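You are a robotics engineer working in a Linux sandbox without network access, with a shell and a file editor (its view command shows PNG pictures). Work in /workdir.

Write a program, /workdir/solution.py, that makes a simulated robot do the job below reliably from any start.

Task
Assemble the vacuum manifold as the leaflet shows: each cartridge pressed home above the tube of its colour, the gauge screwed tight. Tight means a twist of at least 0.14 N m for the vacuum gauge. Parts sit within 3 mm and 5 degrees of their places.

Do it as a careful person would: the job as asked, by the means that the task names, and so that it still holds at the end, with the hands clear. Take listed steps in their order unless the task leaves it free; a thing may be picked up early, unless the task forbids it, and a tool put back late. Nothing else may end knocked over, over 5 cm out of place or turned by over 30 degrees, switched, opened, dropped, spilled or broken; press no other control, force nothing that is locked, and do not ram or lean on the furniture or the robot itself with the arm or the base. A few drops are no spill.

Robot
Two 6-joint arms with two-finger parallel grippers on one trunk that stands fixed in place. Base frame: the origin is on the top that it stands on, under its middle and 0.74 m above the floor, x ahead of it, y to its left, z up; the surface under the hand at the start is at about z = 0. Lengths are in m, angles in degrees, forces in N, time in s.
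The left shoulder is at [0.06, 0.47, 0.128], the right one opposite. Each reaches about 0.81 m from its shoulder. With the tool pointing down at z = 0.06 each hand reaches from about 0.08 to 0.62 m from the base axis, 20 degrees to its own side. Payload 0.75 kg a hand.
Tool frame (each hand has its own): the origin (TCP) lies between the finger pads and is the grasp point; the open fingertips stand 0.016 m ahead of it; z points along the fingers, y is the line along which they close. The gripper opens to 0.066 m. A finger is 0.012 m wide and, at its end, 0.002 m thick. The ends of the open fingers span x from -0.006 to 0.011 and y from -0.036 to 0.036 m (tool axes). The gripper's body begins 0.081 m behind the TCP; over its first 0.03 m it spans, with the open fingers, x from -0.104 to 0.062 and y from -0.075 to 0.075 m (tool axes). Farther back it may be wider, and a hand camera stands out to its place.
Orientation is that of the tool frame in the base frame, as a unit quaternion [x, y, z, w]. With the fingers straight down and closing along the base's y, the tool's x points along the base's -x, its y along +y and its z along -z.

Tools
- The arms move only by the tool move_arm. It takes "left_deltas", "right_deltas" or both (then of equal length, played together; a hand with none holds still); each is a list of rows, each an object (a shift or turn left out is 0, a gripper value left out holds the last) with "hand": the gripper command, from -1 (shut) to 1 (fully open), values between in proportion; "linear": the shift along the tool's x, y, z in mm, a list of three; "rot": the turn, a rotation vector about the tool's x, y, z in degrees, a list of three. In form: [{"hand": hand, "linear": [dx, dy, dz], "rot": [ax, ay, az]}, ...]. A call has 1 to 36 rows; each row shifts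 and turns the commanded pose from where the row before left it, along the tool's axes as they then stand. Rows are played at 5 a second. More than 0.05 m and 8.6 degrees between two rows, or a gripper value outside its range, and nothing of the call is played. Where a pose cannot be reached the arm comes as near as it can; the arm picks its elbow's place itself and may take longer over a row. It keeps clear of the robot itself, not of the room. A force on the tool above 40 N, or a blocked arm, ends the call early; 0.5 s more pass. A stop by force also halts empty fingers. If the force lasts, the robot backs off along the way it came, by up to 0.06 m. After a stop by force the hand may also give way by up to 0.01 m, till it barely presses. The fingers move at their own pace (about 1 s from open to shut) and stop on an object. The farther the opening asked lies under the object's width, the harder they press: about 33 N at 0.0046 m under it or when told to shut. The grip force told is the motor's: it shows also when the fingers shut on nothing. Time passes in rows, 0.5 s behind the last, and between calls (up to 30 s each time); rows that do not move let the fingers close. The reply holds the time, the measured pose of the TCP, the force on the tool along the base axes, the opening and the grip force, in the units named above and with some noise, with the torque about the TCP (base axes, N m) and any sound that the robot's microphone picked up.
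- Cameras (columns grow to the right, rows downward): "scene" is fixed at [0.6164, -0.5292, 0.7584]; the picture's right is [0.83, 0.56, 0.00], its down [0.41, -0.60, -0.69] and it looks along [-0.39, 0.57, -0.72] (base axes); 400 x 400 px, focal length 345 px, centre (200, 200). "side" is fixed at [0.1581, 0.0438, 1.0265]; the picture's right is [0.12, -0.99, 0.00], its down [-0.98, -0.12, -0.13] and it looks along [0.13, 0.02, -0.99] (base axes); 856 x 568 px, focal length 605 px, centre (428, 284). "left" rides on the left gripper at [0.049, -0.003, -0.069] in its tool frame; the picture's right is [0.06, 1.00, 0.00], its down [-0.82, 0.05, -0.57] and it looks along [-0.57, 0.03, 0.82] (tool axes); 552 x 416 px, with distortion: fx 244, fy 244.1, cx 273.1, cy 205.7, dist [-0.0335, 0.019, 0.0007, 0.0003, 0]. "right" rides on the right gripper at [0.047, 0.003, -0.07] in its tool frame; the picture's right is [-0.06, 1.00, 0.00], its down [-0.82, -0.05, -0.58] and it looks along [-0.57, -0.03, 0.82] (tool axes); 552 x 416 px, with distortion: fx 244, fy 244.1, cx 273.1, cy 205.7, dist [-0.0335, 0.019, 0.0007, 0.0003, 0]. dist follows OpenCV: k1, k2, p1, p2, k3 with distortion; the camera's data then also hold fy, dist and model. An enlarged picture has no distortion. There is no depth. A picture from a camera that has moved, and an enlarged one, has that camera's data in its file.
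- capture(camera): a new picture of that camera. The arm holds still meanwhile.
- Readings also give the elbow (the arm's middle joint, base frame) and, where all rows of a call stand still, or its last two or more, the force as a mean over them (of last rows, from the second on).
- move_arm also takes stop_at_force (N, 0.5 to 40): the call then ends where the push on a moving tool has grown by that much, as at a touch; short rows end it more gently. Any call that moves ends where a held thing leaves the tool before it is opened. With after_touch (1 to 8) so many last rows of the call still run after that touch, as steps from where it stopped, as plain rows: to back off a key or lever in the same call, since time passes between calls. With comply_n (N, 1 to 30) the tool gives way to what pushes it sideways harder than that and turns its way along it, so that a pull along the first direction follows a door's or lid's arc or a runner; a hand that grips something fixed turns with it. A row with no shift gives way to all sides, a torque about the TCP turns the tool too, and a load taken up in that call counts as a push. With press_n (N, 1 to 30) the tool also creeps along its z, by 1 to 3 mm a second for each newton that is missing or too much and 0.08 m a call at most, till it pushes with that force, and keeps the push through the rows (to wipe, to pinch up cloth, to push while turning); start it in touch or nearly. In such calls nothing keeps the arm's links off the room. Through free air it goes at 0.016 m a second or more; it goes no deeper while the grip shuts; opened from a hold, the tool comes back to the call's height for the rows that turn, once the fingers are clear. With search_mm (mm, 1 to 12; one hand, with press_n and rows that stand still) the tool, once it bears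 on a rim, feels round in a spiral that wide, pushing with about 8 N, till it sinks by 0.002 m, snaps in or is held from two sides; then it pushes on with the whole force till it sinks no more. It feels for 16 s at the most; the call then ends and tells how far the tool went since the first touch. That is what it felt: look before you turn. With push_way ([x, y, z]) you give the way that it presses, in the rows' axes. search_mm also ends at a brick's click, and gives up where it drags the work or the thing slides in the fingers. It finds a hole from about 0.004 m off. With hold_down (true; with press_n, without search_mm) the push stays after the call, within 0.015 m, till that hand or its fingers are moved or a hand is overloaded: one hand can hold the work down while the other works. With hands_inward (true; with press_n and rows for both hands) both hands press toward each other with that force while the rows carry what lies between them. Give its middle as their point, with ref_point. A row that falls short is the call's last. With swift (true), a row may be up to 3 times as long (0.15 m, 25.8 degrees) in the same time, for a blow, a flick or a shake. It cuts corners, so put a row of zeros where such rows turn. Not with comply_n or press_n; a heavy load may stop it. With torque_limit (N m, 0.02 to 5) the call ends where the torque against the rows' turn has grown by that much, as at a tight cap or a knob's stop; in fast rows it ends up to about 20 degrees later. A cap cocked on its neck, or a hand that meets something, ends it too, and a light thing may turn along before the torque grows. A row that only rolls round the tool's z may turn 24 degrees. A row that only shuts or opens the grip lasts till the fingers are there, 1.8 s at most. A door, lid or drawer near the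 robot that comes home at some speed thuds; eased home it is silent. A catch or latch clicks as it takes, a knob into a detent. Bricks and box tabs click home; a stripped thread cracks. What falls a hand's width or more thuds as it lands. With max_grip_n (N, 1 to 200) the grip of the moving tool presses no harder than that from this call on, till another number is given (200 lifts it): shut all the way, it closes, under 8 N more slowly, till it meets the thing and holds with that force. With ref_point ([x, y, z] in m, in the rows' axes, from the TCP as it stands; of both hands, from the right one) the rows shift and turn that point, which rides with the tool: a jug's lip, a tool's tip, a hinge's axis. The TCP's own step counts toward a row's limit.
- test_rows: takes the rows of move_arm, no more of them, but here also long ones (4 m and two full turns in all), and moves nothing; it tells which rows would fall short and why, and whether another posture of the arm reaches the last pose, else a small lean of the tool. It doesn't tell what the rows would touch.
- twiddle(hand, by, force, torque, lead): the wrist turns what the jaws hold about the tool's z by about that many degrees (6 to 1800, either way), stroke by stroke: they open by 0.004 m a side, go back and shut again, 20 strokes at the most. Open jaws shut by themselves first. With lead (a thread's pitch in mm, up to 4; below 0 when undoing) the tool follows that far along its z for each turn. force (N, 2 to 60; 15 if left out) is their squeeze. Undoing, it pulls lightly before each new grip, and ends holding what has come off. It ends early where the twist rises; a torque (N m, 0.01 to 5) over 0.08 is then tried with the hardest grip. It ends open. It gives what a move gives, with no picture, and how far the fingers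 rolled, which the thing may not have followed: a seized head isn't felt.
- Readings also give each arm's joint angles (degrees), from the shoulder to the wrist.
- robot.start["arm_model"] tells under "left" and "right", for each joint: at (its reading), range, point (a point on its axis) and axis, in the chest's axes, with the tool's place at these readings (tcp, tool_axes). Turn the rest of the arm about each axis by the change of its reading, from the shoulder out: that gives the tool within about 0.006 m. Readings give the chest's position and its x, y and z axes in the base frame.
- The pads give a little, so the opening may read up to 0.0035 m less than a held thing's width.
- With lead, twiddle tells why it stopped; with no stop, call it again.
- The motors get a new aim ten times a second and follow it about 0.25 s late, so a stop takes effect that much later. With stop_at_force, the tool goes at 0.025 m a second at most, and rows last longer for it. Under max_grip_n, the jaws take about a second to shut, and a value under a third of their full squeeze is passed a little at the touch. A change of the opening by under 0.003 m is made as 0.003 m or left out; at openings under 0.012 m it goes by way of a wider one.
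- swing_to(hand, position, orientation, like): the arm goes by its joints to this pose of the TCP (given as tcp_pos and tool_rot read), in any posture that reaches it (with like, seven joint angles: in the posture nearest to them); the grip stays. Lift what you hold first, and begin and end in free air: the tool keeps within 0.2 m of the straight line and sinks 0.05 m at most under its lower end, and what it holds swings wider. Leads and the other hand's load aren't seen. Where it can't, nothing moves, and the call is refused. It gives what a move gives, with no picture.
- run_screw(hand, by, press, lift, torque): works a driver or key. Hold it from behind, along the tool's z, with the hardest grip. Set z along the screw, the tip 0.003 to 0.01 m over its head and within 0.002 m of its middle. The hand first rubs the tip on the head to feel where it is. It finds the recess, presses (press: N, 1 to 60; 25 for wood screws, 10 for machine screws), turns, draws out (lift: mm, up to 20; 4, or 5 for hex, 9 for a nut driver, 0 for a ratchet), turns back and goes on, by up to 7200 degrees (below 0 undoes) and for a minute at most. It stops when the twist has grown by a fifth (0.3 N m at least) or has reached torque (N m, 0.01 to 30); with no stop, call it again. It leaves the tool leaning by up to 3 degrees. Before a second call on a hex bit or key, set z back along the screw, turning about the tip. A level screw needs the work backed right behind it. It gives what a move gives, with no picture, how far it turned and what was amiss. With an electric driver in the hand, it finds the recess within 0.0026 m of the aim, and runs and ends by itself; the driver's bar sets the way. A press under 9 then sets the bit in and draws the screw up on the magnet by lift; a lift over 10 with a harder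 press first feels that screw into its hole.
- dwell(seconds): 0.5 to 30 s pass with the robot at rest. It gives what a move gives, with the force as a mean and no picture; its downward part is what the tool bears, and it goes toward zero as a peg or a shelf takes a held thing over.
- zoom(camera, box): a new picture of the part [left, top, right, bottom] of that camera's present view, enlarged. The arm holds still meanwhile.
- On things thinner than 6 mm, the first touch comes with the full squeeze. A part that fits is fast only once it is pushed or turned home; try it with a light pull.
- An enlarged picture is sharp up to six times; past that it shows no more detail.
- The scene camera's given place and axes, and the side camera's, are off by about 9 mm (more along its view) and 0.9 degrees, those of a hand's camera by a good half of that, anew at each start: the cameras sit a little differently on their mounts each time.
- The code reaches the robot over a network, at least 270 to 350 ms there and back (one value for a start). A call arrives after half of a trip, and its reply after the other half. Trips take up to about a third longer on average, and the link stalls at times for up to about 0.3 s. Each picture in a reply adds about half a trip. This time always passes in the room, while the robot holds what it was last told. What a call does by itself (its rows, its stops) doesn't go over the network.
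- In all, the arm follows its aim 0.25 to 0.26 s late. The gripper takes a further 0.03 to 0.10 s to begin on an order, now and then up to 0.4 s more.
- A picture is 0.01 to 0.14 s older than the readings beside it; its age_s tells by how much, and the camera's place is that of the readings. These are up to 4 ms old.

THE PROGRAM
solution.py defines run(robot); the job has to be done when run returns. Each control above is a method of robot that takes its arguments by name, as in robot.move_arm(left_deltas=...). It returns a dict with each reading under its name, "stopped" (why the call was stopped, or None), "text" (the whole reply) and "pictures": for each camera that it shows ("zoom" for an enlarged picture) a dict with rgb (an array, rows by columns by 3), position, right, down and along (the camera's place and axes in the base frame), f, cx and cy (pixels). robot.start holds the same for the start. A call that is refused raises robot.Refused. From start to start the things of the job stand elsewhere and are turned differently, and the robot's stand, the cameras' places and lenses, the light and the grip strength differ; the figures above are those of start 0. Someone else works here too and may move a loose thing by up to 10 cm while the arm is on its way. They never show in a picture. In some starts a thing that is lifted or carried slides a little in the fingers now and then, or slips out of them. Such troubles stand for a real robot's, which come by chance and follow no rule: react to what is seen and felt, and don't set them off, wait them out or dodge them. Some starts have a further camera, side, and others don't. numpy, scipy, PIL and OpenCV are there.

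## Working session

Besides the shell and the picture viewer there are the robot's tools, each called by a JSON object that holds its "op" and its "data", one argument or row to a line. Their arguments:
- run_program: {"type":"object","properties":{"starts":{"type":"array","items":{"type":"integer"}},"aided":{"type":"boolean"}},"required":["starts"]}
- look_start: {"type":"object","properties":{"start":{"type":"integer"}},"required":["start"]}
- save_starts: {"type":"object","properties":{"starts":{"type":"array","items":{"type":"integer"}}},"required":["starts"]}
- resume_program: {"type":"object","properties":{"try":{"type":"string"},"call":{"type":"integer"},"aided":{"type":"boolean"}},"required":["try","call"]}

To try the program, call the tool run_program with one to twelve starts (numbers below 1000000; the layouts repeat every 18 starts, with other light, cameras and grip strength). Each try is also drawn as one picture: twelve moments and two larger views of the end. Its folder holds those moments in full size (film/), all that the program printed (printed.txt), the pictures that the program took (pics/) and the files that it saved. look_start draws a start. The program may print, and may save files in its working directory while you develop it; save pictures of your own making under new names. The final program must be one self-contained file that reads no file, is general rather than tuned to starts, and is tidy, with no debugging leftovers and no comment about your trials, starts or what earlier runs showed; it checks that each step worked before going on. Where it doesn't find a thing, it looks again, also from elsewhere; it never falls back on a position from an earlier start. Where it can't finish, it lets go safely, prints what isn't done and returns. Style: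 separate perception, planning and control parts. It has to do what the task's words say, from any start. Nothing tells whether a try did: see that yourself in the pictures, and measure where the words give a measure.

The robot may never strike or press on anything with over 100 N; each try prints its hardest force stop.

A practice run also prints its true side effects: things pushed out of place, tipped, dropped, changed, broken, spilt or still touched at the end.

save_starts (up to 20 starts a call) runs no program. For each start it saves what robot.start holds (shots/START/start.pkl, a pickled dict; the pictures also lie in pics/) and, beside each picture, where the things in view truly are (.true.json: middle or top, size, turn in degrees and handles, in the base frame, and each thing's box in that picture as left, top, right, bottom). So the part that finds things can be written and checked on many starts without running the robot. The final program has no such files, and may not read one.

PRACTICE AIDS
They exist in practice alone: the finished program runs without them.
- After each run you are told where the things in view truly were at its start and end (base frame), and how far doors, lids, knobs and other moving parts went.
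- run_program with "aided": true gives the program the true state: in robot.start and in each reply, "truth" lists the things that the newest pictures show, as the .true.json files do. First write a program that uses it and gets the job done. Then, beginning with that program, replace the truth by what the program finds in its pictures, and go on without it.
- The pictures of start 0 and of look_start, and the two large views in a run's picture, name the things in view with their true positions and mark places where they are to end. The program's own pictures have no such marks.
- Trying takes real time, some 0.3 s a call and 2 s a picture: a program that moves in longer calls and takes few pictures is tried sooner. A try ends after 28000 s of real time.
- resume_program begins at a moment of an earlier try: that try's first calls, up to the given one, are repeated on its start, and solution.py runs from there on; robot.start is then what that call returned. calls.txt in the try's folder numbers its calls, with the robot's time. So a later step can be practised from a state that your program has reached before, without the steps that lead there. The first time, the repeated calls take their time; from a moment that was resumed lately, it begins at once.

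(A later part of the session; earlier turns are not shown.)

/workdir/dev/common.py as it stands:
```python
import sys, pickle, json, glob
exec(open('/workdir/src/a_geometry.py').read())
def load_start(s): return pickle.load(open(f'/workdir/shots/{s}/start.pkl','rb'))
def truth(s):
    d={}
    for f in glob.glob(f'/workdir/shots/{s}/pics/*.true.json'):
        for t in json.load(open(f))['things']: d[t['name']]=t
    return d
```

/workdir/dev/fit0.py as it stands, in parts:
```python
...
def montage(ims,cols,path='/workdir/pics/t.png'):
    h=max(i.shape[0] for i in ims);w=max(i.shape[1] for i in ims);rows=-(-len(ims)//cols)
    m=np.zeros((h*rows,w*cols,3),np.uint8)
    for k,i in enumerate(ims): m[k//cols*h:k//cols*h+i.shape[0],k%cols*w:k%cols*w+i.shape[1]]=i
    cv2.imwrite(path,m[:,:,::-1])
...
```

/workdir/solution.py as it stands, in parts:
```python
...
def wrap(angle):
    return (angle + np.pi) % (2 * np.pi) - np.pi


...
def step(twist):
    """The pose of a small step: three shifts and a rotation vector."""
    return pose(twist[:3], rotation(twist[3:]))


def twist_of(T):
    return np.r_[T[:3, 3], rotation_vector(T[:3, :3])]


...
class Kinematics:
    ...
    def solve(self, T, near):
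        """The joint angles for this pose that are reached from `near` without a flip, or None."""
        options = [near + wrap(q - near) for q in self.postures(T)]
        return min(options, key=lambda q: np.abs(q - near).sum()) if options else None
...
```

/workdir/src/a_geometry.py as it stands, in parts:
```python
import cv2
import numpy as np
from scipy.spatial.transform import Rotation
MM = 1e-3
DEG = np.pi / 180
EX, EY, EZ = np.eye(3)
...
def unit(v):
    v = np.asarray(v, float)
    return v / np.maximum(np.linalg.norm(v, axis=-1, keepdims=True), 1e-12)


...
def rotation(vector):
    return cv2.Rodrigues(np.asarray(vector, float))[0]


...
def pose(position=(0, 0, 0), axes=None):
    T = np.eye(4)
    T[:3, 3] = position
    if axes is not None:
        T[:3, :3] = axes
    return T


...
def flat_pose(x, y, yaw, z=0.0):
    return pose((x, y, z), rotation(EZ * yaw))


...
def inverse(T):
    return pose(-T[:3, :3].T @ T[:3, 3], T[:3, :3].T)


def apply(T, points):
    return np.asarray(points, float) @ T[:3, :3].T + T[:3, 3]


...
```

View /workdir/pics/t.png

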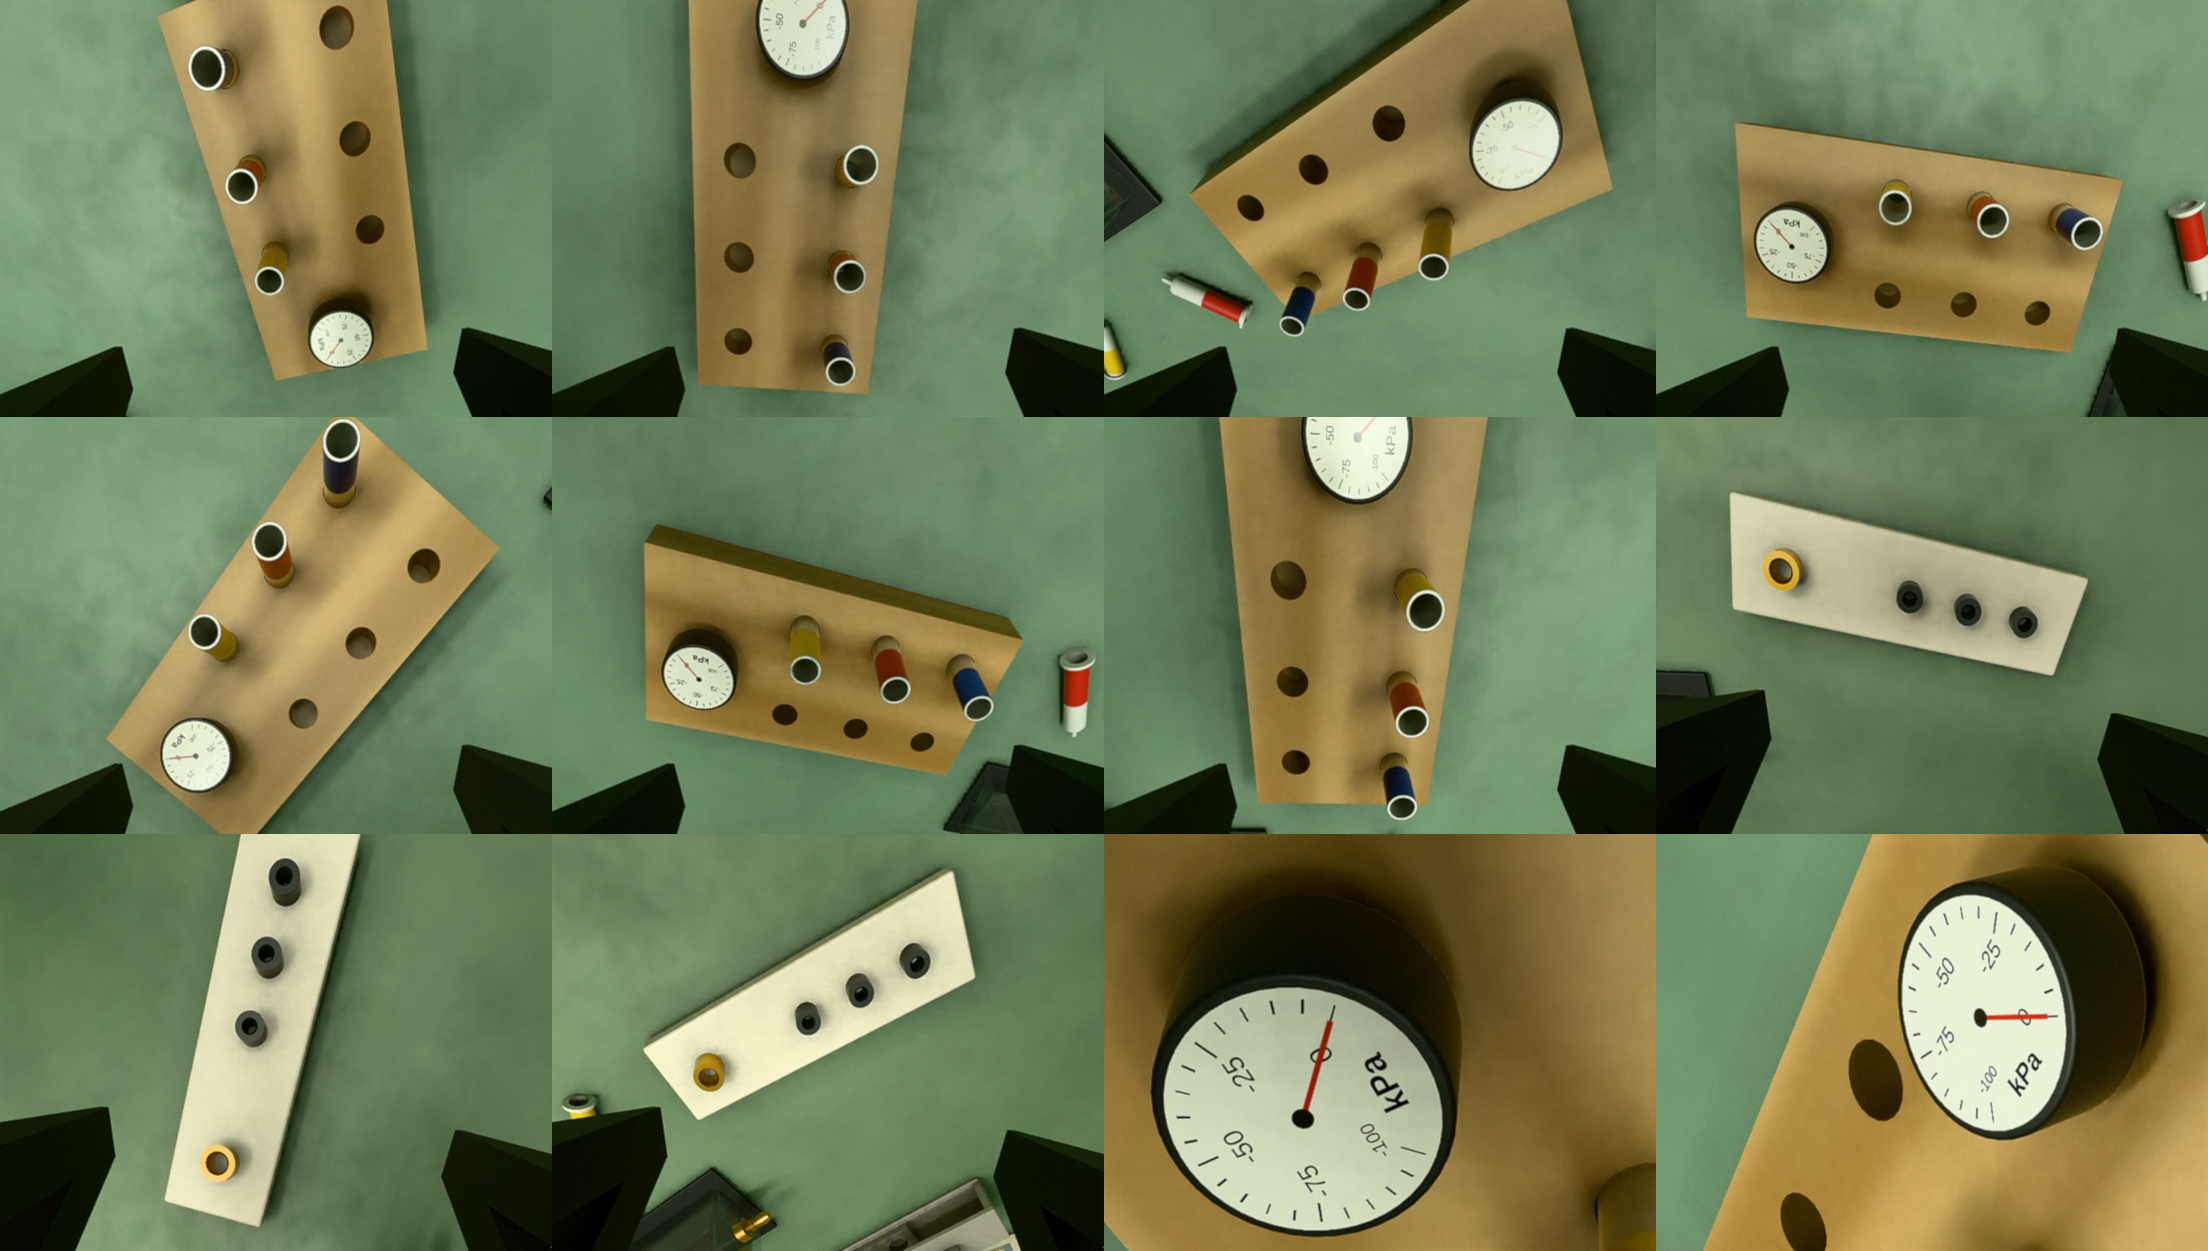

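```bash
cd /workdir/dev; cat > t13.py <<'E'
from common import *
np.set_printoptions(precision=0,suppress=True)
for s in range(18):
    t=truth(s); S=t['cartridge stand']; T=flat_pose(*S['centre'][:2],S['yaw']*DEG)
    print(s,[ (n[0],apply(inverse(T),t[n]['centre'])*1000) for n in t if 'tube' in n or 'gauge' in n], 'tank',t['manifold tank']['yaw'],'rack',t['collection rack']['yaw'],'lid',t['manifold lid']['yaw'])
for n,v in truth(0).items(): print(v)
E
python3 t13.py
```

```text
0 [('r', array([-30., -30.,  42.])), ('y', array([ 20., -30.,  42.])), ('b', array([-81., -30.,  42.])), ('v', array([75., -1., 40.]))] tank 95.0 rack 94.0 lid -95.0
1 [('r', array([-30., -29.,  42.])), ('y', array([ 20., -30.,  42.])), ('b', array([-80., -30.,  42.])), ('v', array([76.,  0., 40.]))] tank 87.0 rack -138.0 lid 134.0
2 [('r', array([-30., -30.,  42.])), ('y', array([ 20., -30.,  42.])), ('b', array([-80., -31.,  42.])), ('v', array([75., -0., 40.]))] tank -109.0 rack -63.0 lid 31.0
3 [('r', array([-30., -31.,  42.])), ('y', array([ 20., -31.,  42.])), ('b', array([-80., -31.,  42.])), ('v', array([75.,  0., 40.]))] tank -7.0 rack 113.0 lid 19.0
4 [('r', array([-30., -30.,  42.])), ('y', array([ 20., -30.,  42.])), ('b', array([-80., -30.,  42.])), ('v', array([75.,  0., 40.]))] tank -5.0 rack 36.0 lid 93.0
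5 [('r', array([-31., -30.,  42.])), ('y', array([ 20., -30.,  42.])), ('b', array([-80., -29.,  42.])), ('v', array([74., -1., 40.]))] tank -98.0 rack 41.0 lid -19.0
6 [('r', array([-29., -31.,  42.])), ('y', array([ 21., -31.,  42.])), ('b', array([-79., -29.,  42.])), ('v', array([75., -1., 40.]))] tank 135.0 rack 42.0 lid -180.0
7 [('r', array([-30., -29.,  42.])), ('y', array([ 20., -30.,  42.])), ('b', array([-80., -29.,  42.])), ('v', array([75.,  0., 40.]))] tank 1.0 rack -76.0 lid -145.0
8 [('r', array([-30., -30.,  42.])), ('y', array([ 20., -30.,  42.])), ('b', array([-80., -31.,  42.])), ('v', array([75.,  0., 40.]))] tank 94.0 rack -101.0 lid -120.0
9 [('r', array([-31., -30.,  42.])), ('y', array([ 19., -30.,  42.])), ('b', array([-81., -30.,  42.])), ('v', array([75., -1., 40.]))] tank 0.0 rack -92.0 lid -78.0
10 [('r', array([-30., -30.,  42.])), ('y', array([ 20., -30.,  42.])), ('b', array([-80., -30.,  42.])), ('v', array([75.,  0., 40.]))] tank 21.0 rack 35.0 lid 80.0
11 [('r', array([-29., -31.,  42.])), ('y', array([ 21., -30.,  42.])), ('b', array([-80., -30.,  42.])), ('v', array([75.,  1., 40.]))] tank -23.0 rack -79.0 lid -12.0
12 [('r', array([-31., -30.,  42.])), ('y', array([ 20., -30.,  42.])), ('b', array([-81., -31.,  42.])), ('v', array([75.,  0., 40.]))] tank -78.0 rack 102.0 lid 158.0
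13 [('r', array([-30., -30.,  42.])), ('y', array([ 20., -31.,  42.])), ('b', array([-80., -31.,  42.])), ('v', array([74.,  0., 40.]))] tank -165.0 rack -44.0 lid -96.0
14 [('r', array([-30., -30.,  42.])), ('y', array([ 19., -30.,  42.])), ('b', array([-81., -29.,  42.])), ('v', array([75., -0., 40.]))] tank 13.0 rack 71.0 lid 118.0
15 [('r', array([-31., -30.,  42.])), ('y', array([ 20., -30.,  42.])), ('b', array([-80., -29.,  42.])), ('v', array([75.,  0., 40.]))] tank -124.0 rack -54.0 lid -109.0
16 [('r', array([-30., -30.,  42.])), ('y', array([ 21., -30.,  42.])), ('b', array([-79., -31.,  42.])), ('v', array([76., -0., 40.]))] tank -154.0 rack 7.0 lid 75.0
17 [('r', array([-31., -29.,  42.])), ('y', array([ 19., -29.,  42.])), ('b', array([-81., -30.,  42.])), ('v', array([75., -0., 40.]))] tank -88.0 rack 6.0 lid 89.0
{'name': 'manifold tank', 'centre': [0.391, 0.036, 0.053], 'size': [0.238, 0.084, 0.106], 'yaw': 95.0, 'tilt': 0, 'foot_top_z': [0.0, 0.106], 'box': [46, 76, 305, 176]}
{'name': 'collection rack', 'centre': [0.508, 0.219, 0.042], 'size': [0.185, 0.043, 0.083], 'yaw': 94.0, 'tilt': 0, 'foot_top_z': [0.0, 0.083], 'box': [269, 187, 380, 236]}
{'name': 'manifold lid', 'centre': [0.276, 0.257, 0.016], 'size': [0.2, 0.058, 0.032], 'yaw': -95.0, 'tilt': 0, 'foot_top_z': [0.0, 0.032], 'box': [314, -10, 530, 73]}
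{'name': 'red collection tube', 'centre': [0.287, -0.218, 0.042], 'size': [0.016, 0.016, 0.075], 'yaw': -84.0, 'tilt': 0, 'foot_top_z': [0.004, 0.079]}
{'name': 'yellow collection tube', 'centre': [0.292, -0.268, 0.042], 'size': [0.016, 0.016, 0.075], 'yaw': -84.0, 'tilt': 0, 'foot_top_z': [0.004, 0.079]}
{'name': 'blue collection tube', 'centre': [0.282, -0.168, 0.042], 'size': [0.016, 0.016, 0.075], 'yaw': -84.0, 'tilt': 0, 'foot_top_z': [0.004, 0.079]}
{'name': 'vacuum gauge', 'centre': [0.327, -0.32, 0.04], 'size': [0.042, 0.042, 0.038], 'yaw': -84.0, 'tilt': 0, 'foot_top_z': [0.021, 0.059]}
{'name': 'red cartridge', 'centre': [0.285, -0.063, 0.009], 'size': [0.021, 0.021, 0.071], 'yaw': 41.0, 'tilt': 87, 'foot_top_z': [-0.003, 0.021], 'box': [80, -7, 127, 32]}
{'name': 'yellow cartridge', 'centre': [0.273, 0.076, 0.008], 'size': [0.021, 0.021, 0.071], 'yaw': 50.0, 'tilt': 88, 'foot_top_z': [-0.007, 0.024], 'box': [217, -6, 250, 32]}
{'name': 'blue cartridge', 'centre': [0.473, -0.055, 0.009], 'size': [0.021, 0.021, 0.071], 'yaw': 89.0, 'tilt': 87, 'foot_top_z': [-0.003, 0.021]}
{'name': 'cartridge stand', 'centre': [0.32, -0.245, 0.016], 'size': [0.22, 0.11, 0.032], 'yaw': -84.0, 'tilt': 0, 'foot_top_z': [0.0, 0.032], 'box': [-15, -12, 58, 83]}
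{'name': 'leaflet', 'centre': [0.659, 0.108, 0.133], 'size': [0.42, 0.193, 0.265], 'yaw': -92.0, 'tilt': 0, 'foot_top_z': [0.0, 0.265], 'box': [72, 214, 398, 420]}
```

```bash
cd /workdir; cat > src/b_shapes.py <<'E'


# =============================================================================
# Shapes: the things of the job as boxes and round rods (sizes in mm, z up from the foot)
# =============================================================================

TABLE, WHITE, GREY, BLACK, WOOD, BRASS, RED, YELLOW, BLUE, ANY, GLASS = range(11)


class Solids:
    """Boxes and round rods, each with a frame at its middle, half sizes and a colour."""

    def __init__(self, frames, halves, rounds, colours):
        self.frames, self.halves, self.rounds, self.colours = frames, halves, rounds, colours

    def fields(self):
        return self.frames, self.halves, self.rounds, self.colours

    def __len__(self):
        return len(self.frames)

    def __add__(self, other):
        return Solids(*(np.concatenate(pair) for pair in zip(self.fields(), other.fields())))

    def __getitem__(self, chosen):
        return Solids(*(field[chosen] for field in self.fields()))

    def placed(self, T):
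        return Solids(T @ self.frames, self.halves, self.rounds, self.colours)

    def painted(self, colour):
        return Solids(self.frames, self.halves, self.rounds, np.full(len(self), colour))

    def corners(self):
        signs = np.array(list(itertools.product((-1, 1), repeat=3)))
        return np.vstack([apply(T, signs * half) for T, half in zip(self.frames, self.halves)])

    def local(self, points):
        return (points[None] - self.frames[:, None, :3, 3]) @ self.frames[:, :3, :3]

    def distances(self, points):
        """The signed distance of each point from the nearest solid."""
        p = np.abs(self.local(points))
        p[self.rounds, :, 0] = np.hypot(p[self.rounds, :, 0], p[self.rounds, :, 1])
        p[self.rounds, :, 1] = -1
        x, y, z = (p - self.halves[:, None]).transpose(2, 0, 1)
        outside = np.sqrt(np.maximum(x, 0) ** 2 + np.maximum(y, 0) ** 2 + np.maximum(z, 0) ** 2)
        return (outside + np.minimum(np.maximum(np.maximum(x, y), z), 0)).min(0)

    def cast(self, eye, targets):
        """For rays from the eye to the targets: the share of the way to the first hit, the solid
        that is hit, and the normal there (zero on a rod's round side)."""
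        o = self.local(eye[None])
        d = (targets - eye)[None] @ self.frames[:, :3, :3] + 1e-12
        middle, half = -o / d, np.abs(self.halves[:, None] / d)
        near, far = middle - half, middle + half
        r = self.rounds
        a, b = (d[r, :, :2] ** 2).sum(2), (d[r, :, :2] * o[r, :, :2]).sum(2)
        square = b * b - a * ((o[r, :, :2] ** 2).sum(2) - self.halves[r, :1] ** 2)
        root = np.where(square > 0, np.sqrt(np.abs(square)), -a)
        near[r, :, 0] = near[r, :, 1] = (-b - root) / a
        far[r, :, 0] = far[r, :, 1] = (-b + root) / a
        enter = np.maximum(np.maximum(near[..., 0], near[..., 1]), near[..., 2])
        leave = np.minimum(np.minimum(far[..., 0], far[..., 1]), far[..., 2])
        enter[(enter >= leave) | (enter <= 0)] = np.inf
        index, rays = enter.argmin(0), np.arange(len(targets))
        axis = near[index, rays].argmax(1)
        normal = -np.sign(d[index, rays, axis])[:, None] * self.frames[index, :3, axis]
        return enter[index, rays], index, normal * ~(r[index] & (axis < 2))[:, None]

    def edges(self, eye, spacing):
        """Points along all edges and along the rods' outlines as seen from the eye, with tangents."""
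        found = []
        for T, half, is_round in zip(self.frames, self.halves, self.rounds):
            if is_round:
                count = max(14, int(2 * np.pi * half[0] / spacing))
                angles = np.arange(count) * 2 * np.pi / count
                ring = np.column_stack([np.cos(angles), np.sin(angles), np.zeros(count)])
                ends = (1, -1) if half[2] > 0.1 * MM else (1,)
                pieces = [(ring * half[0] + EZ * half[2] * s, np.cross(EZ, ring)) for s in ends]
                x, y, _ = apply(inverse(T), eye)
                spread = np.arccos(min(1, half[0] / max(np.hypot(x, y), 1e-9)))
                for angle in np.arctan2(y, x) + np.array([spread, -spread]):
                    side = half[0] * np.array([np.cos(angle), np.sin(angle), 0])
                    pieces.append(segment(side - EZ * half[2], side + EZ * half[2], spacing))
            else:
                pieces = []
                for axis, s, t in itertools.product(range(3), (1, -1), (1, -1)):
                    end = half * np.roll([1, s, t], axis)
                    pieces.append(segment(end * np.roll([-1, 1, 1], axis), end, spacing))
            found += [(apply(T, points), tangents @ T[:3, :3].T) for points, tangents in pieces]
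        return np.vstack([p for p, _ in found]), np.vstack([t for _, t in found])


def segment(a, b, spacing):
    count = int(np.linalg.norm(b - a) / spacing + 0.3)
    shares = (np.arange(count)[:, None] + 0.5) / max(count, 1)
    return a + (b - a) * shares, np.tile(unit(b - a), (count, 1))


def box(x, y, z, colour, is_round=False):
    """x, y and z are (from, to), or a half size about zero."""
    ends = np.array([(-s, s) if np.isscalar(s) else s for s in (x, y, z)], float) * MM
    return Solids(pose(ends.mean(1))[None], np.diff(ends).T / 2, np.array([is_round]), np.array([colour]))


def rod(x, y, radius, z, colour):
    return box((x - radius, x + radius), (y - radius, y + radius), z, colour, True)


def disc(x, y, radius, z, colour=ANY):
    """A round mark on a top face, such as the mouth of a hole."""
    return rod(x, y, radius, (z - 0.02, z + 0.02), colour)


def joined(parts):
    return functools.reduce(operator.add, parts)


PLACES = {RED: -68, YELLOW: -34, BLUE: 0}
STAND_SLOTS = [(-80, -30), (-30, -30), (20, -30)]
SOCKET_X = 70

TABLE_TOP = box(2000, 2000, (-30, 0), TABLE)
TANK = joined([
    box(108.5, 42, (0, 4), BLACK),
    box(100, (25, 29), (4, 106), GLASS), box(100, (-29, -25), (4, 106), GLASS),
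    box((96, 100), 29, (4, 106), GLASS), box((-100, -96), 29, (4, 106), GLASS),
    (rod(0, 0, 8, (100, 108), BRASS) + rod(0, 0, 4, (108, 129), BRASS)).placed(
        pose((0, 0, 35 * MM), rotation(EY * 90 * DEG)))])
RACK = joined([
    box(92.5, 21.4, (44, 47.5), GREY), box(92.5, 21.4, (0, 3), ANY), box((-88, 17), 20, (3, 17), ANY),
    box((88, 92), 21, (3, 44), ANY), box((-92, -88), 21, (3, 44), ANY), box((22, 52), 3, (47.5, 83), GREY),
    *(disc(x, 0, 8.6, 47.5) for x in PLACES.values())])
LID = joined([
    box(100, 29, (8, 18), WHITE), box(94, 23, (0, 8), ANY),
    rod(SOCKET_X, 0, 9.3, (18, 32), BRASS), disc(SOCKET_X, 0, 6.1, 32),
    *(rod(x, 0, 7.3, (18, 30.5), BLACK) for x in PLACES.values())])
STAND = joined([box(110, 55, (0, 32), WOOD), *(disc(x, -y, 8.3, 32) for x, y in STAND_SLOTS)])
GAUGE = joined([rod(0, 0, 21, (19, 38), BLACK), disc(0, 0, 19.3, 38, WHITE), rod(0, 0, 5, (0, 19), BRASS)])
LEAFLET = joined([
    box(210, (0, 1), (0, 297), WHITE).placed(pose((0, -96 * MM, 0), rotation(EX * -27 * DEG))),
    box(200, (0, 1), (0, 265), ANY).placed(pose((0, 96 * MM, 0), rotation(EX * 12 * DEG)))])


def tube_shape(colour):
    return joined([rod(0, 0, 8, (0, 42), GLASS), rod(0, 0, 8, (42, 74.5), colour),
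                   rod(0, 0, 8, (74.5, 75), WHITE), disc(0, 0, 6.6, 75)])


def cartridge_shape(colour):
    return joined([rod(0, 0, 1.9, (0, 8), WHITE), rod(0, 0, 6.5, (8, 10), ANY), rod(0, 0, 7.8, (10, 34), WHITE),
                   rod(0, 0, 7.8, (34, 67), colour), rod(0, 0, 7.6, (67, 69), WHITE),
                   rod(0, 0, 10.5, (69, 71), WHITE), disc(0, 0, 6.5, 71)])
E
python3 - <<'E'
s=open('/workdir/src/a_geometry.py').read()
s=s.replace("import cv2\n","import functools\nimport itertools\nimport operator\n\nimport cv2\n",1)
open('/workdir/src/a_geometry.py','w').write(s)
E
cd dev; cat > t14.py <<'E'
from fit0 import *
d=pickle.load(open('../runs/005_start0/calib.pkl','rb'))
print(d.keys(), [ (g[0]['right_finger_gap']) for g in d['grip']])
ims=[d['grip'][1][3]['rgb'],d['grip'][2][3]['rgb'],d['grip'][0][2]['rgb'],d['grip'][1][2]['rgb']]
ims=[cv2.resize(i,None,fx=1.6,fy=1.6,interpolation=cv2.INTER_CUBIC) if k<2 else i for k,i in enumerate(ims)]
montage([ (np.sqrt(i/255)*255).astype(np.uint8) for i in ims],2)
E
python3 t14.py
```

```text
dict_keys(['log', 'start', 'grip', 'fixed']) [0.066, 0.066, 0.0]
```

View /workdir/pics/t.png

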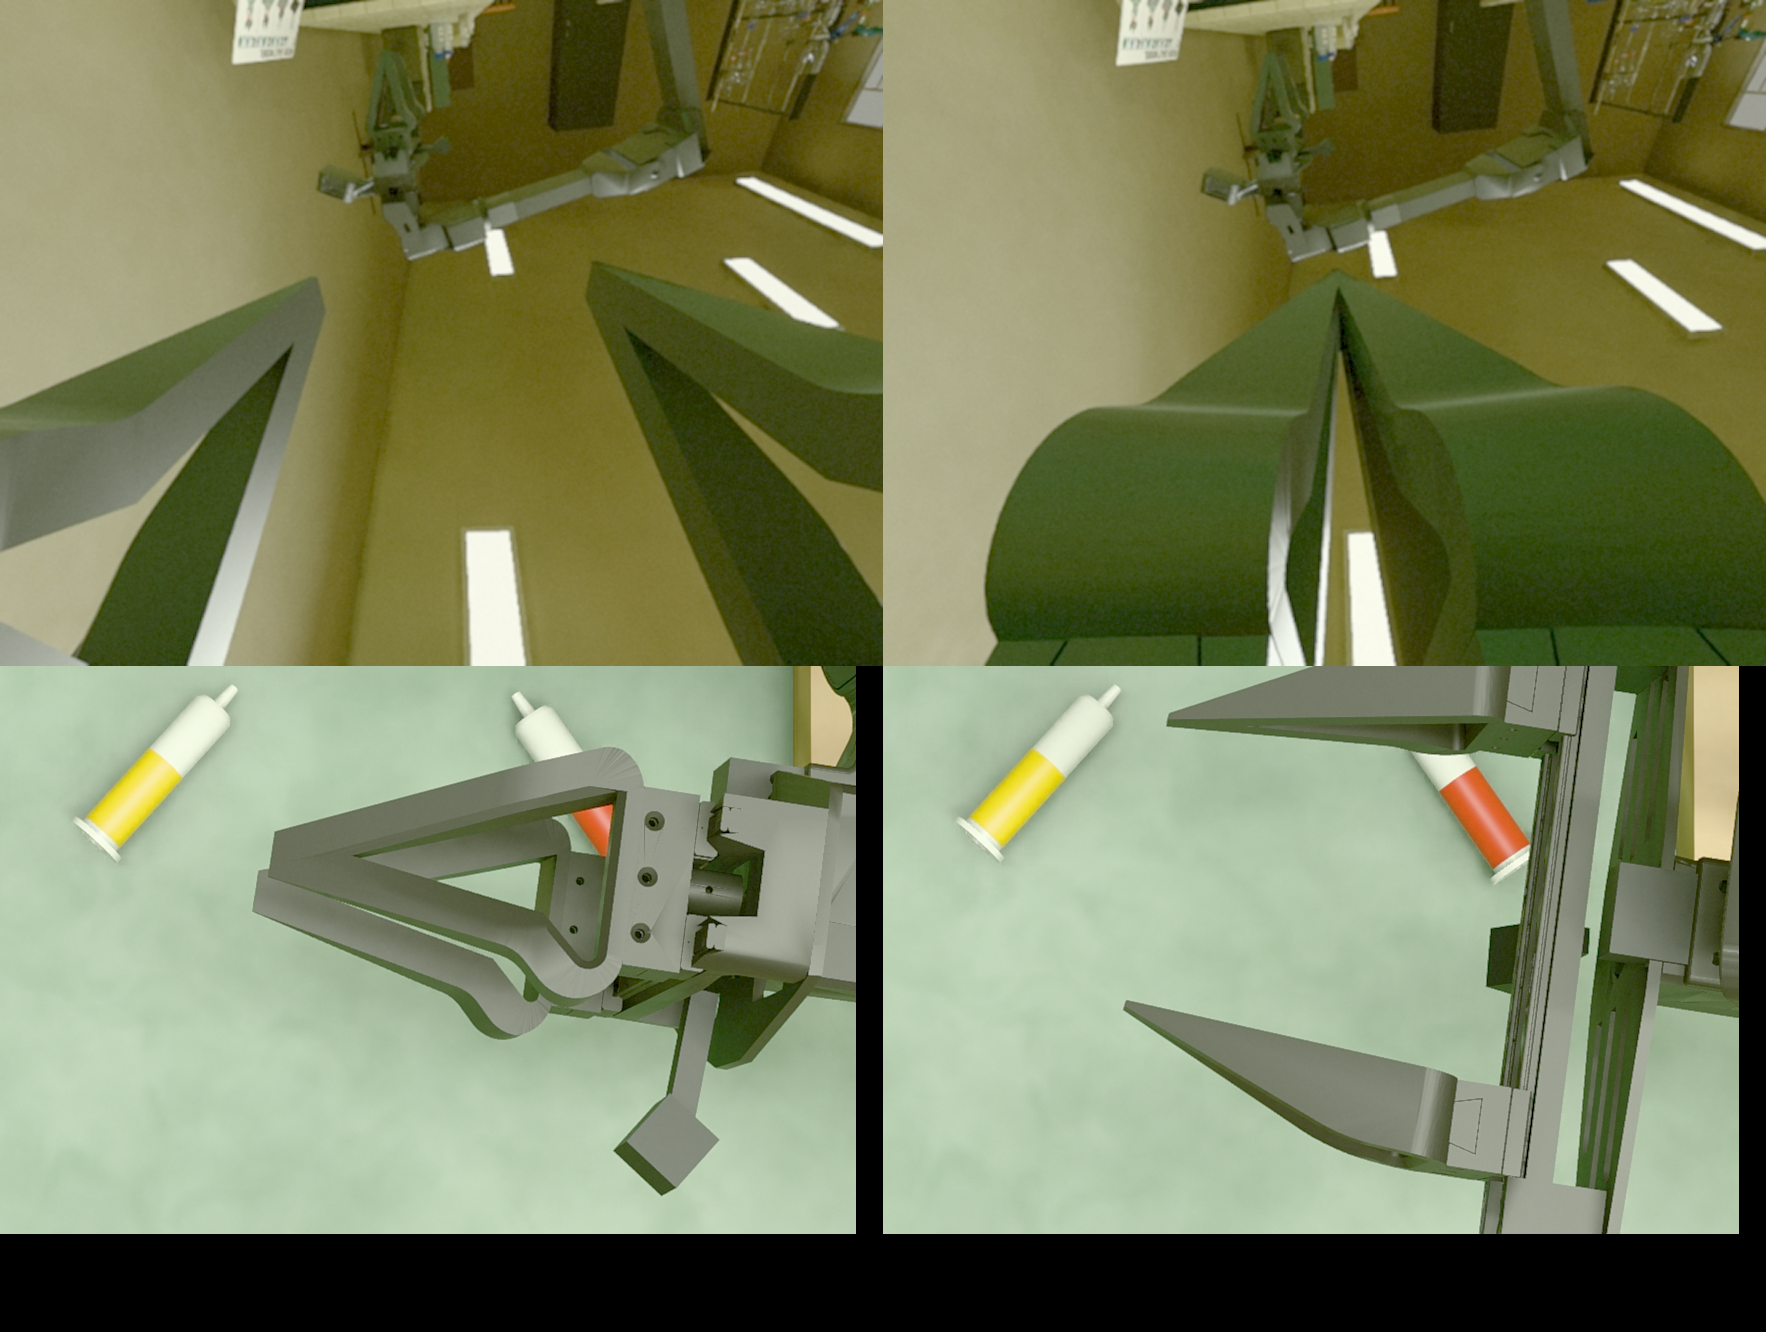

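```bash
cd /workdir; cat > src/c_vision.py <<'E'


# =============================================================================
# Perception, part 1: finding a shape's pose in one picture
# =============================================================================

# Middle and spread of each colour as (redness, blueness, log brightness) against the table's colour.
LOOKS = {
    TABLE: ((0.0, 0.0, 0.0), (0.035, 0.045, 0.50)),
    WHITE: ((0.10, 0.06, 0.55), (0.05, 0.08, 0.45)),
    GREY: ((0.11, 0.09, 0.15), (0.04, 0.06, 0.45)),
    BLACK: ((0.06, 0.05, -1.10), (0.08, 0.10, 0.60)),
    WOOD: ((0.24, -0.20, 0.00), (0.07, 0.16, 0.60)),
    BRASS: ((0.25, -0.40, 0.00), (0.10, 0.28, 0.75)),
    RED: ((0.62, -0.10, -0.40), (0.25, 0.30, 0.80)),
    YELLOW: ((0.21, -0.65, 0.00), (0.09, 0.28, 0.65)),
    BLUE: ((-0.22, 0.42, -0.45), (0.30, 0.25, 0.80)),
}


def colour_features(rgb, table_rgb):
    red, green, blue = np.moveaxis(rgb / table_rgb, -1, 0) + np.float32(0.04)
    return np.stack([(red - green) / (red + green), (blue - green) / (blue + green),
                     np.log((red + green + blue) / 3)], -1)


class View:
    """A picture, its lens, and how much each pixel looks like each colour."""

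    def __init__(self, picture):
        self.rgb = picture["rgb"]
        self.size = np.array(self.rgb.shape[1::-1])
        self.focal = picture["f"]
        self.centre = np.array([picture["cx"], picture["cy"]]) - 0.5
        self.distortion = np.array(picture.get("dist", np.zeros(5)), float)
        self.soft = cv2.GaussianBlur(self.rgb.astype(np.float32), (0, 0), 0.7)
        self.tones = np.sqrt(self.soft / 255)
        self.clear = np.ones(self.rgb.shape[:2], np.uint8)
        self.likeness = None

    def project(self, points):
        x, y = np.moveaxis(np.clip(points[..., :2] / np.maximum(points[..., 2:], 1e-3), -3, 3), -1, 0)
        k1, k2, p1, p2, _ = self.distortion
        r2 = x * x + y * y
        scale = 1 + r2 * (k1 + k2 * r2) + 2 * (p1 * y + p2 * x)
        return np.stack([x * scale + p2 * r2, y * scale + p1 * r2], -1) * self.focal + self.centre

    def rays(self, pixels):
        flat = cv2.undistortPoints(((pixels - self.centre) / self.focal)[None], np.eye(3), self.distortion)
        return np.column_stack([flat.reshape(-1, 2), np.ones(len(pixels))])

    def cover(self, corners):
        """Leaves out the pixels that a convex body hides."""
        corners = corners[corners[:, 2] > 0.004]
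        if len(corners) > 2:
            cv2.fillConvexPoly(self.clear, cv2.convexHull(self.project(corners).round().astype(np.int32)), 0)

    def nearest(self, pixels):
        return tuple(np.clip(pixels[..., i] + 0.5, 0, self.size[i] - 1).astype(int) for i in (1, 0))

    def shows(self, pixels):
        inside = ((pixels > 2) & (pixels < self.size - 3)).all(-1)
        return inside & (self.clear[self.nearest(pixels)] > 0)

    def classify(self, table_rgb):
        features = colour_features(self.soft, np.float32(table_rgb))
        self.likeness = np.zeros((ANY + 1, *self.clear.shape), np.float32)
        for colour, (middle, spread) in LOOKS.items():
            distance = (((features - np.float32(middle)) / np.float32(spread)) ** 2).sum(-1)
            self.likeness[colour] = 1 / (1 + (distance / 1.5) ** 3)

    def like(self, colours, pixels):
        return self.likeness[(colours, *self.nearest(pixels))]


class Outline:
    """Points on a shape's visible edges, with the way across each edge and the colours on its two sides."""

    def __init__(self, points, across, behind, ahead):
        self.points, self.across, self.behind, self.ahead = points, across, behind, ahead

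    def __len__(self):
        return len(self.points)

    def __getitem__(self, chosen):
        return Outline(self.points[chosen], self.across[chosen], self.behind[chosen], self.ahead[chosen])


def outline_of(shape, others, eye, up, pixel_angle):
    """The outline of a shape among other solids, all in the shape's frame. Steep flat faces are
    lit too unevenly to be told by colour, so their edges count only beside a better face."""
    shape = shape[shape.colours != GLASS]
    scene = shape + others[others.colours != GLASS]
    distance = np.linalg.norm(shape.frames[0, :3, 3] - eye)
    spacing = max(5 * pixel_angle * distance, shape.halves.max() / 30, 1.5 * MM)
    points, tangents = shape.edges(eye, spacing)
    rays = points - eye
    ranges = np.linalg.norm(rays, axis=1)
    across = np.cross(rays, tangents) / ranges[:, None]
    seen = ((1 - scene.cast(eye, points)[0]) * ranges < 0.6 * MM) & (np.linalg.norm(across, axis=1) > 0.2)
    points, across, ranges = points[seen], unit(across[seen]), ranges[seen]
    colours, telling = [], np.zeros(len(points), bool)
    for side in (-1, 1):
        reach, index, normal = scene.cast(eye, points + side * across * (pixel_angle * ranges)[:, None])
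        steep = normal.any(1) & (normal @ up < 0.3) & (scene.colours[index] != BLACK)
        colours.append(np.where(steep | np.isinf(reach), ANY, scene.colours[index]))
        telling |= (index < len(shape)) & (colours[-1] != ANY)
    return Outline(points, across, *colours)[telling & (colours[0] != colours[1])]


def in_picture(view, outline, T):
    """The outline's pixels, the way across its edges there, and how a twist of the shape moves them that way."""
    P = apply(T, outline.points)
    pixels = view.project(P)
    plane = outline.across @ T[:3, :3].T
    lean = np.linalg.norm(plane[:, :2], axis=1, keepdims=True)
    gain = view.focal / (np.maximum(P[:, 2:], 1e-3) * lean)
    return pixels, plane[:, :2] / lean, gain * np.hstack([outline.across, np.cross(outline.points, outline.across)])


def agreement(view, outline, pixels, across, width):
    """From -1 to 1 for each point: whether the colours change across it as they should."""
    behind, ahead = pixels - across * width, pixels + across * width
    change = (view.like(outline.behind, behind) - view.like(outline.behind, ahead)
              + view.like(outline.ahead, ahead) - view.like(outline.ahead, behind))
    return change / (1 + ((outline.behind != ANY) & (outline.ahead != ANY))) * view.shows(pixels)


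def align_roughly(view, outline, T, covariance, rng):
    """The twist that best lays the outline on the picture's colours, by sampling ever more narrowly."""
    outline = outline[rng.permutation(len(outline))[:160]]
    _, across, moves = in_picture(view, outline, T)
    mean, weight = np.zeros(6), np.linalg.inv(covariance)
    covariance = covariance * 2.25
    widest = max(2.0, 3 * MM * view.focal / np.linalg.norm(T[:3, 3]))
    for _ in range(6):
        blur = np.sqrt(((moves @ covariance) * moves).sum(1).mean())
        twists = np.vstack([mean, rng.multivariate_normal(mean, covariance, 400, method="cholesky")])
        moved = outline.points @ Rotation.from_rotvec(twists[:, 3:]).as_matrix().transpose(0, 2, 1)
        pixels = view.project(apply(T, moved + twists[:, None, :3]))
        score = agreement(view, outline, pixels, across, np.clip(blur, 1.5, widest)).mean(1)
        best = twists[np.argsort(0.002 * ((twists @ weight) * twists).sum(1) - score)[:25]]
        mean, covariance = best.mean(0), 0.85 * np.cov(best.T) + 0.15 * covariance
    return mean


def find_edges(view, outline, pixels, across, reach):
    """How far across from each pixel the fitting edge lies, and how sure that is (0 to 1)."""
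    steps = np.arange(-int(2 * reach) - 3, int(2 * reach) + 4) / 2
    track = pixels[:, None] + steps[:, None] * across[:, None]
    tones = cv2.remap(view.tones, track.astype(np.float32), None, cv2.INTER_CUBIC, borderMode=cv2.BORDER_REPLICATE)
    slope = np.linalg.norm(tones[:, 2:] - tones[:, :-2], axis=2)
    before, middle, after = slope[:, :-2], slope[:, 1:-1], slope[:, 2:]
    track, steps = track[:, 2:-2], steps[2:-2]
    score = np.minimum(middle / 0.03, 1) ** 2 * (middle >= before) * (middle > after) * view.shows(track)
    for colours, side in ((outline.behind, -1), (outline.ahead, 1)):
        like = [view.like(colours[:, None], track + side * width * across[:, None]) for width in (1.5, 3)]
        score *= np.where(colours[:, None] == ANY, 1, 0.15 + 0.85 * np.maximum(*like))
    rank = score * np.sqrt(middle) * np.exp(-0.7 * (steps / reach) ** 2)
    chosen = np.arange(len(pixels)), rank.argmax(1)
    a, b, c = before[chosen], middle[chosen], after[chosen]
    return steps[chosen[1]] + 0.25 * np.clip((a - c) / (a - 2 * b + c - 1e-9), -2, 2), score[chosen]


class Fit:
    """A shape's pose in the camera's frame, with what the picture alone says about it."""

    def __init__(self, T, information, pull, quality, count):
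        self.T, self.information, self.pull, self.quality, self.count = T, information, pull, quality, count


def fit_shape(view, outline_from, guess, covariance, rng):
    """Fits a pose to the picture's edges, starting from a guess with this covariance.
    outline_from(T) gives the outline at a pose. None if too little of the shape is in view."""
    def in_view(T):
        outline = outline_from(T)
        return outline[view.shows(view.project(apply(T, outline.points)))]

    outline = in_view(guess)
    if len(outline) < 16:
        return None
    T = guess @ step(align_roughly(view, outline, guess, covariance, rng))
    outline = in_view(T)
    if len(outline) < 16:
        return None
    grain = max(1.0, 0.3 * MM * view.focal / np.median(apply(T, outline.points)[:, 2]))
    prior = np.linalg.inv(covariance)
    for reach in (3.5, 2.5, 2.0, 2.0):
        pixels, across, moves = in_picture(view, outline, T)
        offsets, sureness = find_edges(view, outline, pixels, across, reach * grain)
        away, twist = twist_of(inverse(guess) @ T), np.zeros(6)
        for _ in range(3):
            misses = (offsets - moves @ twist) / grain
            weights = sureness / (1 + (misses / (0.35 * reach)) ** 2) * min(1, 40 / len(outline)) / (0.6 * grain) ** 2
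            information, pull = (moves.T * weights) @ moves, (moves.T * weights) @ offsets
            twist = np.linalg.solve(information + prior, pull - prior @ away)
        T = T @ step(twist)
    quality = np.mean(sureness * np.exp(-(misses / 1.3) ** 2))
    return Fit(T, information, pull - information @ twist, quality, len(outline))


def scan(view, camera, shape, rest, middle, radius, yaws, keep=3):
    """Likely poses of a shape that lies on the table as in `rest`, anywhere within the radius of
    the middle and turned by any of the yaws. The shape's top edges are slid over flattened maps."""
    cell, shape = 3 * MM, shape.placed(rest)
    extent = shape.halves.max()
    outline = outline_of(shape, TABLE_TOP, np.array([0.01, 0.01, 5.0]), EZ, 1e-4)
    outline = outline[np.linspace(0, len(outline) - 1, 70).astype(int)]
    width = np.clip(extent / 20, 3 * MM, 8 * MM)
    margin = int((np.linalg.norm(outline.points[:, :2], axis=1).max() + width) / cell) + 2
    low, high = np.maximum(middle - radius, TABLE_AREA[0]), np.minimum(middle + radius, TABLE_AREA[1])
    count = np.maximum((high - low) / cell, 1).astype(int)
    grid = low + cell * (np.stack(np.mgrid[:count[0] + 2 * margin, :count[1] + 2 * margin], -1) - margin)

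    @functools.cache
    def pixels_at(level):
        points = np.dstack([grid, np.full(grid.shape[:2], level * 0.008)])
        pixels = view.project(apply(inverse(camera), points))
        return view.nearest(pixels), view.shows(pixels)

    @functools.cache
    def flattened(colour, level):
        where, shown = pixels_at(level)
        return np.where(shown, view.likeness[colour][where], np.float32(0.5))

    marks = [(point + side * way * width * unit(across * [1, 1, 0]), colour, way)
             for point, across, *colours in zip(outline.points, outline.across, outline.behind, outline.ahead)
             for side, colour in zip((-1, 1), colours) if colour not in (ANY, TABLE) for way in (1, -1)]
    spots = np.array([spot for spot, _, _ in marks])
    scores = np.zeros((len(yaws), *count), np.float32)
    for score, yaw in zip(scores, yaws):
        cells = np.round(spots @ rotation(EZ * yaw).T[:, :2] / cell).astype(int) + margin
        for (i, j), (spot, colour, way) in zip(cells, marks):
            patch = flattened(colour, round(spot[2] / 0.008))[i:i + count[0], j:j + count[1]]
            (np.add if way > 0 else np.subtract)(score, patch, out=score)
    found = []
    for _ in range(keep):
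        k, i, j = np.unravel_index(scores.argmax(), scores.shape)
        if scores[k, i, j] < 0.08 * len(marks):
            break
        found.append(flat_pose(*(low + cell * np.array([i, j])), yaws[k]) @ rest)
        apart = int(0.6 * extent / cell) + 3
        scores[np.abs(wrap(yaws - yaws[k])) < 40 * DEG, max(i - apart, 0):i + apart, max(j - apart, 0):j + apart] = 0
    return found
E
cat >> src/b_shapes.py <<'E'


TABLE_AREA = np.array([[-0.04, -0.60], [0.76, 0.60]])
E
cat > dev/build.py <<'E'
import glob,sys
def source(main=None,upto='z'):
    files=[f for f in sorted(glob.glob('/workdir/src/*.py')) if f.split('/')[-1][0]<=upto]
    return ''.join(open(f).read() for f in files)+(('\n\n'+open(main).read()) if main else '')
if __name__=='__main__':
    open('/workdir/solution.py','w').write(source(sys.argv[1] if len(sys.argv)>1 else None))
E
cat > dev/common.py <<'E'
import sys, pickle, json, glob, time, os
for _f in sorted(glob.glob('/workdir/src/*.py')): exec(compile(open(_f).read(),_f,'exec'))
np.set_printoptions(precision=2,suppress=True,linewidth=190)
def load_start(s): return pickle.load(open(f'/workdir/shots/{s}/start.pkl','rb'))
def truth(s):
    d={}
    for f in glob.glob(f'/workdir/shots/{s}/pics/*.true.json'):
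        for t in json.load(open(f))['things']: d[t['name']]=t
    return d
def montage(ims,cols,path='/workdir/pics/t.png'):
    h=max(i.shape[0] for i in ims);w=max(i.shape[1] for i in ims);rows=-(-len(ims)//cols)
    m=np.zeros((h*rows,w*cols,3),np.uint8)
    for k,i in enumerate(ims): m[k//cols*h:k//cols*h+i.shape[0],k%cols*w:k%cols*w+i.shape[1]]=i
    cv2.imwrite(path,m[:,:,::-1])
def cam_pose(p):
    u,_,vt=np.linalg.svd(np.column_stack([p['right'],p['down'],p['along']])); return pose(p['position'],u@vt)
def dots(im,px,col,k=1,r=0.8):
    for p in px:
        if np.abs(p).max()<5000: cv2.circle(im,tuple((((p+.5)*k-.5)*16).astype(int).tolist()),int(16*r),col,-1,cv2.LINE_AA,4)
E
cat > dev/t15.py <<'E'
from common import *
from scipy.optimize import least_squares
# finger silhouette lines from all start pictures
def tool_pose(r,h): return pose(r[h+'_tcp_pos'],Rotation.from_quat(r[h+'_tool_rot']).as_matrix())
data=[]
for s in range(18):
    st=load_start(s)
    for h in('left','right'):
        p=st['pictures'][h]; data.append([View(p),inverse(tool_pose(st,h))@cam_pose(p),st[h+'_finger_gap']/2/MM,(s,h)])
print(data[0][1][:3,3],data[1][1][:3,3],data[2][1][:3,3],data[7][1][:3,3],[ (d[0].focal,d[2]) for d in data[:8]])
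def lines(par,g):
    xa,xb,t,sx1,sy1,sx3,sy3=par; P=[];D=[]
    for s in(-1,1):
        f=np.array([1,s,1])
        for a,b,n in (([xa,g+t,16],[xa+sx1*36,g+t+sy1*36,-20],14),([xa,g,16],[xb,g,16],7),([xb,g,16],[xb-sx3*45,g+sy3*45,-29],14)):
            a=np.array(a)*f;b=np.array(b)*f;u=np.linspace(.1,.9,n)[:,None];P.append(a+(b-a)*u);D.append(np.tile(unit(b-a),(n,1)))
    return np.vstack(P)*MM,np.vstack(D)
par=np.array([7,-5,1.6,0.2,0.36,0.33,0.05]); rng=np.random.default_rng(0)
def outl(par,g,T):
    P,D=lines(par,g); eye=inverse(T)[:3,3]; a=unit(np.cross(P-eye,D)); c=np.c_[0*P[:,0],np.sign(P[:,1])*(g+4)*MM,0*P[:,0]-0.004]
    a*=np.sign((a*(P-c)).sum(1))[:,None]
    return Outline(P,a,np.full(len(P),BLACK),np.full(len(P),ANY))
LOOKS[BLACK]=((0.03,0.0,-1.7),(0.2,0.25,1.0))
ims=[];Ts=[]
for v,M,g,tag in data:
    v.classify(np.median(v.soft[:130].reshape(-1,3),0))
    f=fit_shape(v,lambda T:outl(par,g,T),inverse(M),np.diag(np.r_[[4*MM]*3,[1*DEG]*3]**2),rng); Ts.append(f.T)
for it,R in enumerate((4,3,2,2)):
    obs=[]
    for (v,M,g,tag),T in zip(data,Ts):
        o=outl(par,g,T);px,ac,_=in_picture(v,o,T);off,su=find_edges(v,o,px,ac,R);obs.append((px+ac*off[:,None],ac,su))
    def res(x):
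        out=[]
        for k,((v,M,g,tag),(m,ac,su)) in enumerate(zip(data,obs)):
            d=x[7+6*k:][:6]; T=inverse(M@step(d*np.r_[[MM]*3,[DEG]*3]))
            r=((v.project(apply(T,lines(x[:7],g)[0]))-m)*ac).sum(1)/0.3
            out+=[np.sqrt(su)*np.sign(r)*np.sqrt(np.log1p(r*r)),d/np.r_[[4]*3,[.4]*3]]
        return np.concatenate(out)
    x0=np.r_[par,np.concatenate([twist_of(inverse(M)@inverse(T))/np.r_[[MM]*3,[DEG]*3] for (v,M,g,_),T in zip(data,Ts)])]
    sp=np.zeros((76*36,len(x0)),bool);sp[:,:7]=1
    for k in range(36): sp[76*k:76*k+76,7+6*k:13+6*k]=1
    r=least_squares(res,x0,jac_sparsity=sp,max_nfev=25,x_scale='jac');par=r.x[:7];D=r.x[7:].reshape(-1,6)
    Ts=[inverse(M@step(d*np.r_[[MM]*3,[DEG]*3])) for (v,M,g,_),d in zip(data,D)]
    print(np.round(par,3).tolist(),np.median(np.abs(r.fun))*.3,D.mean(0),D.std(0))
print(D[:2]); print(np.linalg.norm(D[:,:3],axis=1))
for (v,M,g,tag),T in list(zip(data,Ts))[:12]:
    im=(np.sqrt(v.rgb/255)*255).astype(np.uint8);dots(im,v.project(apply(T,lines(par,g)[0])),(255,0,255));ims.append(im[80:330])
montage(ims,3)
E
cd dev; time python3 t15.py
```

```text
[ 0.05 -0.   -0.07] [ 0.05  0.   -0.07] [ 0.05 -0.   -0.07] [ 0.05  0.   -0.07] [(244.0, 33.0), (244.0, 33.0), (244.0, 32.95), (244.0, 32.95), (244.0, 32.95), (244.0, 32.95), (244.0, 33.050000000000004), (244.0, 33.050000000000004)]
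[6.401, -4.337, 3.757, 0.246, 0.292, 0.308, 0.063] 0.10961366823695957 [-0.36 -0.88  1.29  0.01 -0.04  0.1 ] [3.45 4.98 4.02 0.31 0.17 0.47]
[5.005, -3.5, 6.313, 0.231, 0.345, 0.225, 0.024] 0.085862664020398 [-0.51 -0.45  0.68  0.01 -0.05  0.12] [3.25 5.32 4.72 0.29 0.24 0.36]
[5.419, -3.587, 4.157, 0.228, 0.353, 0.334, 0.085] 0.07356706453422773 [-0.6  -0.27  0.54  0.01 -0.02  0.12] [3.28 5.18 4.85 0.25 0.2  0.38]
[6.159, -3.503, 1.741, 0.214, 0.398, 0.338, 0.085] 0.07379033232341428 [-0.58 -0.25  0.53  0.   -0.02  0.13] [3.23 5.06 4.72 0.25 0.23 0.39]
[[ 0.09 -3.72 -5.15 -0.02 -0.    0.15]
 [ 5.47 12.57 -3.19 -0.16  0.16  0.35]]
[ 6.35 14.08  6.65 11.27  5.3  11.66  3.48  4.74  4.33  6.92 11.44 12.15  6.47  7.84  5.67  7.23  6.3  12.48  4.65  9.64  6.32  5.24  3.51 12.33  9.94  4.23  5.64  3.    4.46  7.47  9.36
  4.05  5.32  2.97  5.39  5.99]
real	0m16.015s
user	0m15.312s
sys	0m0.686s
```

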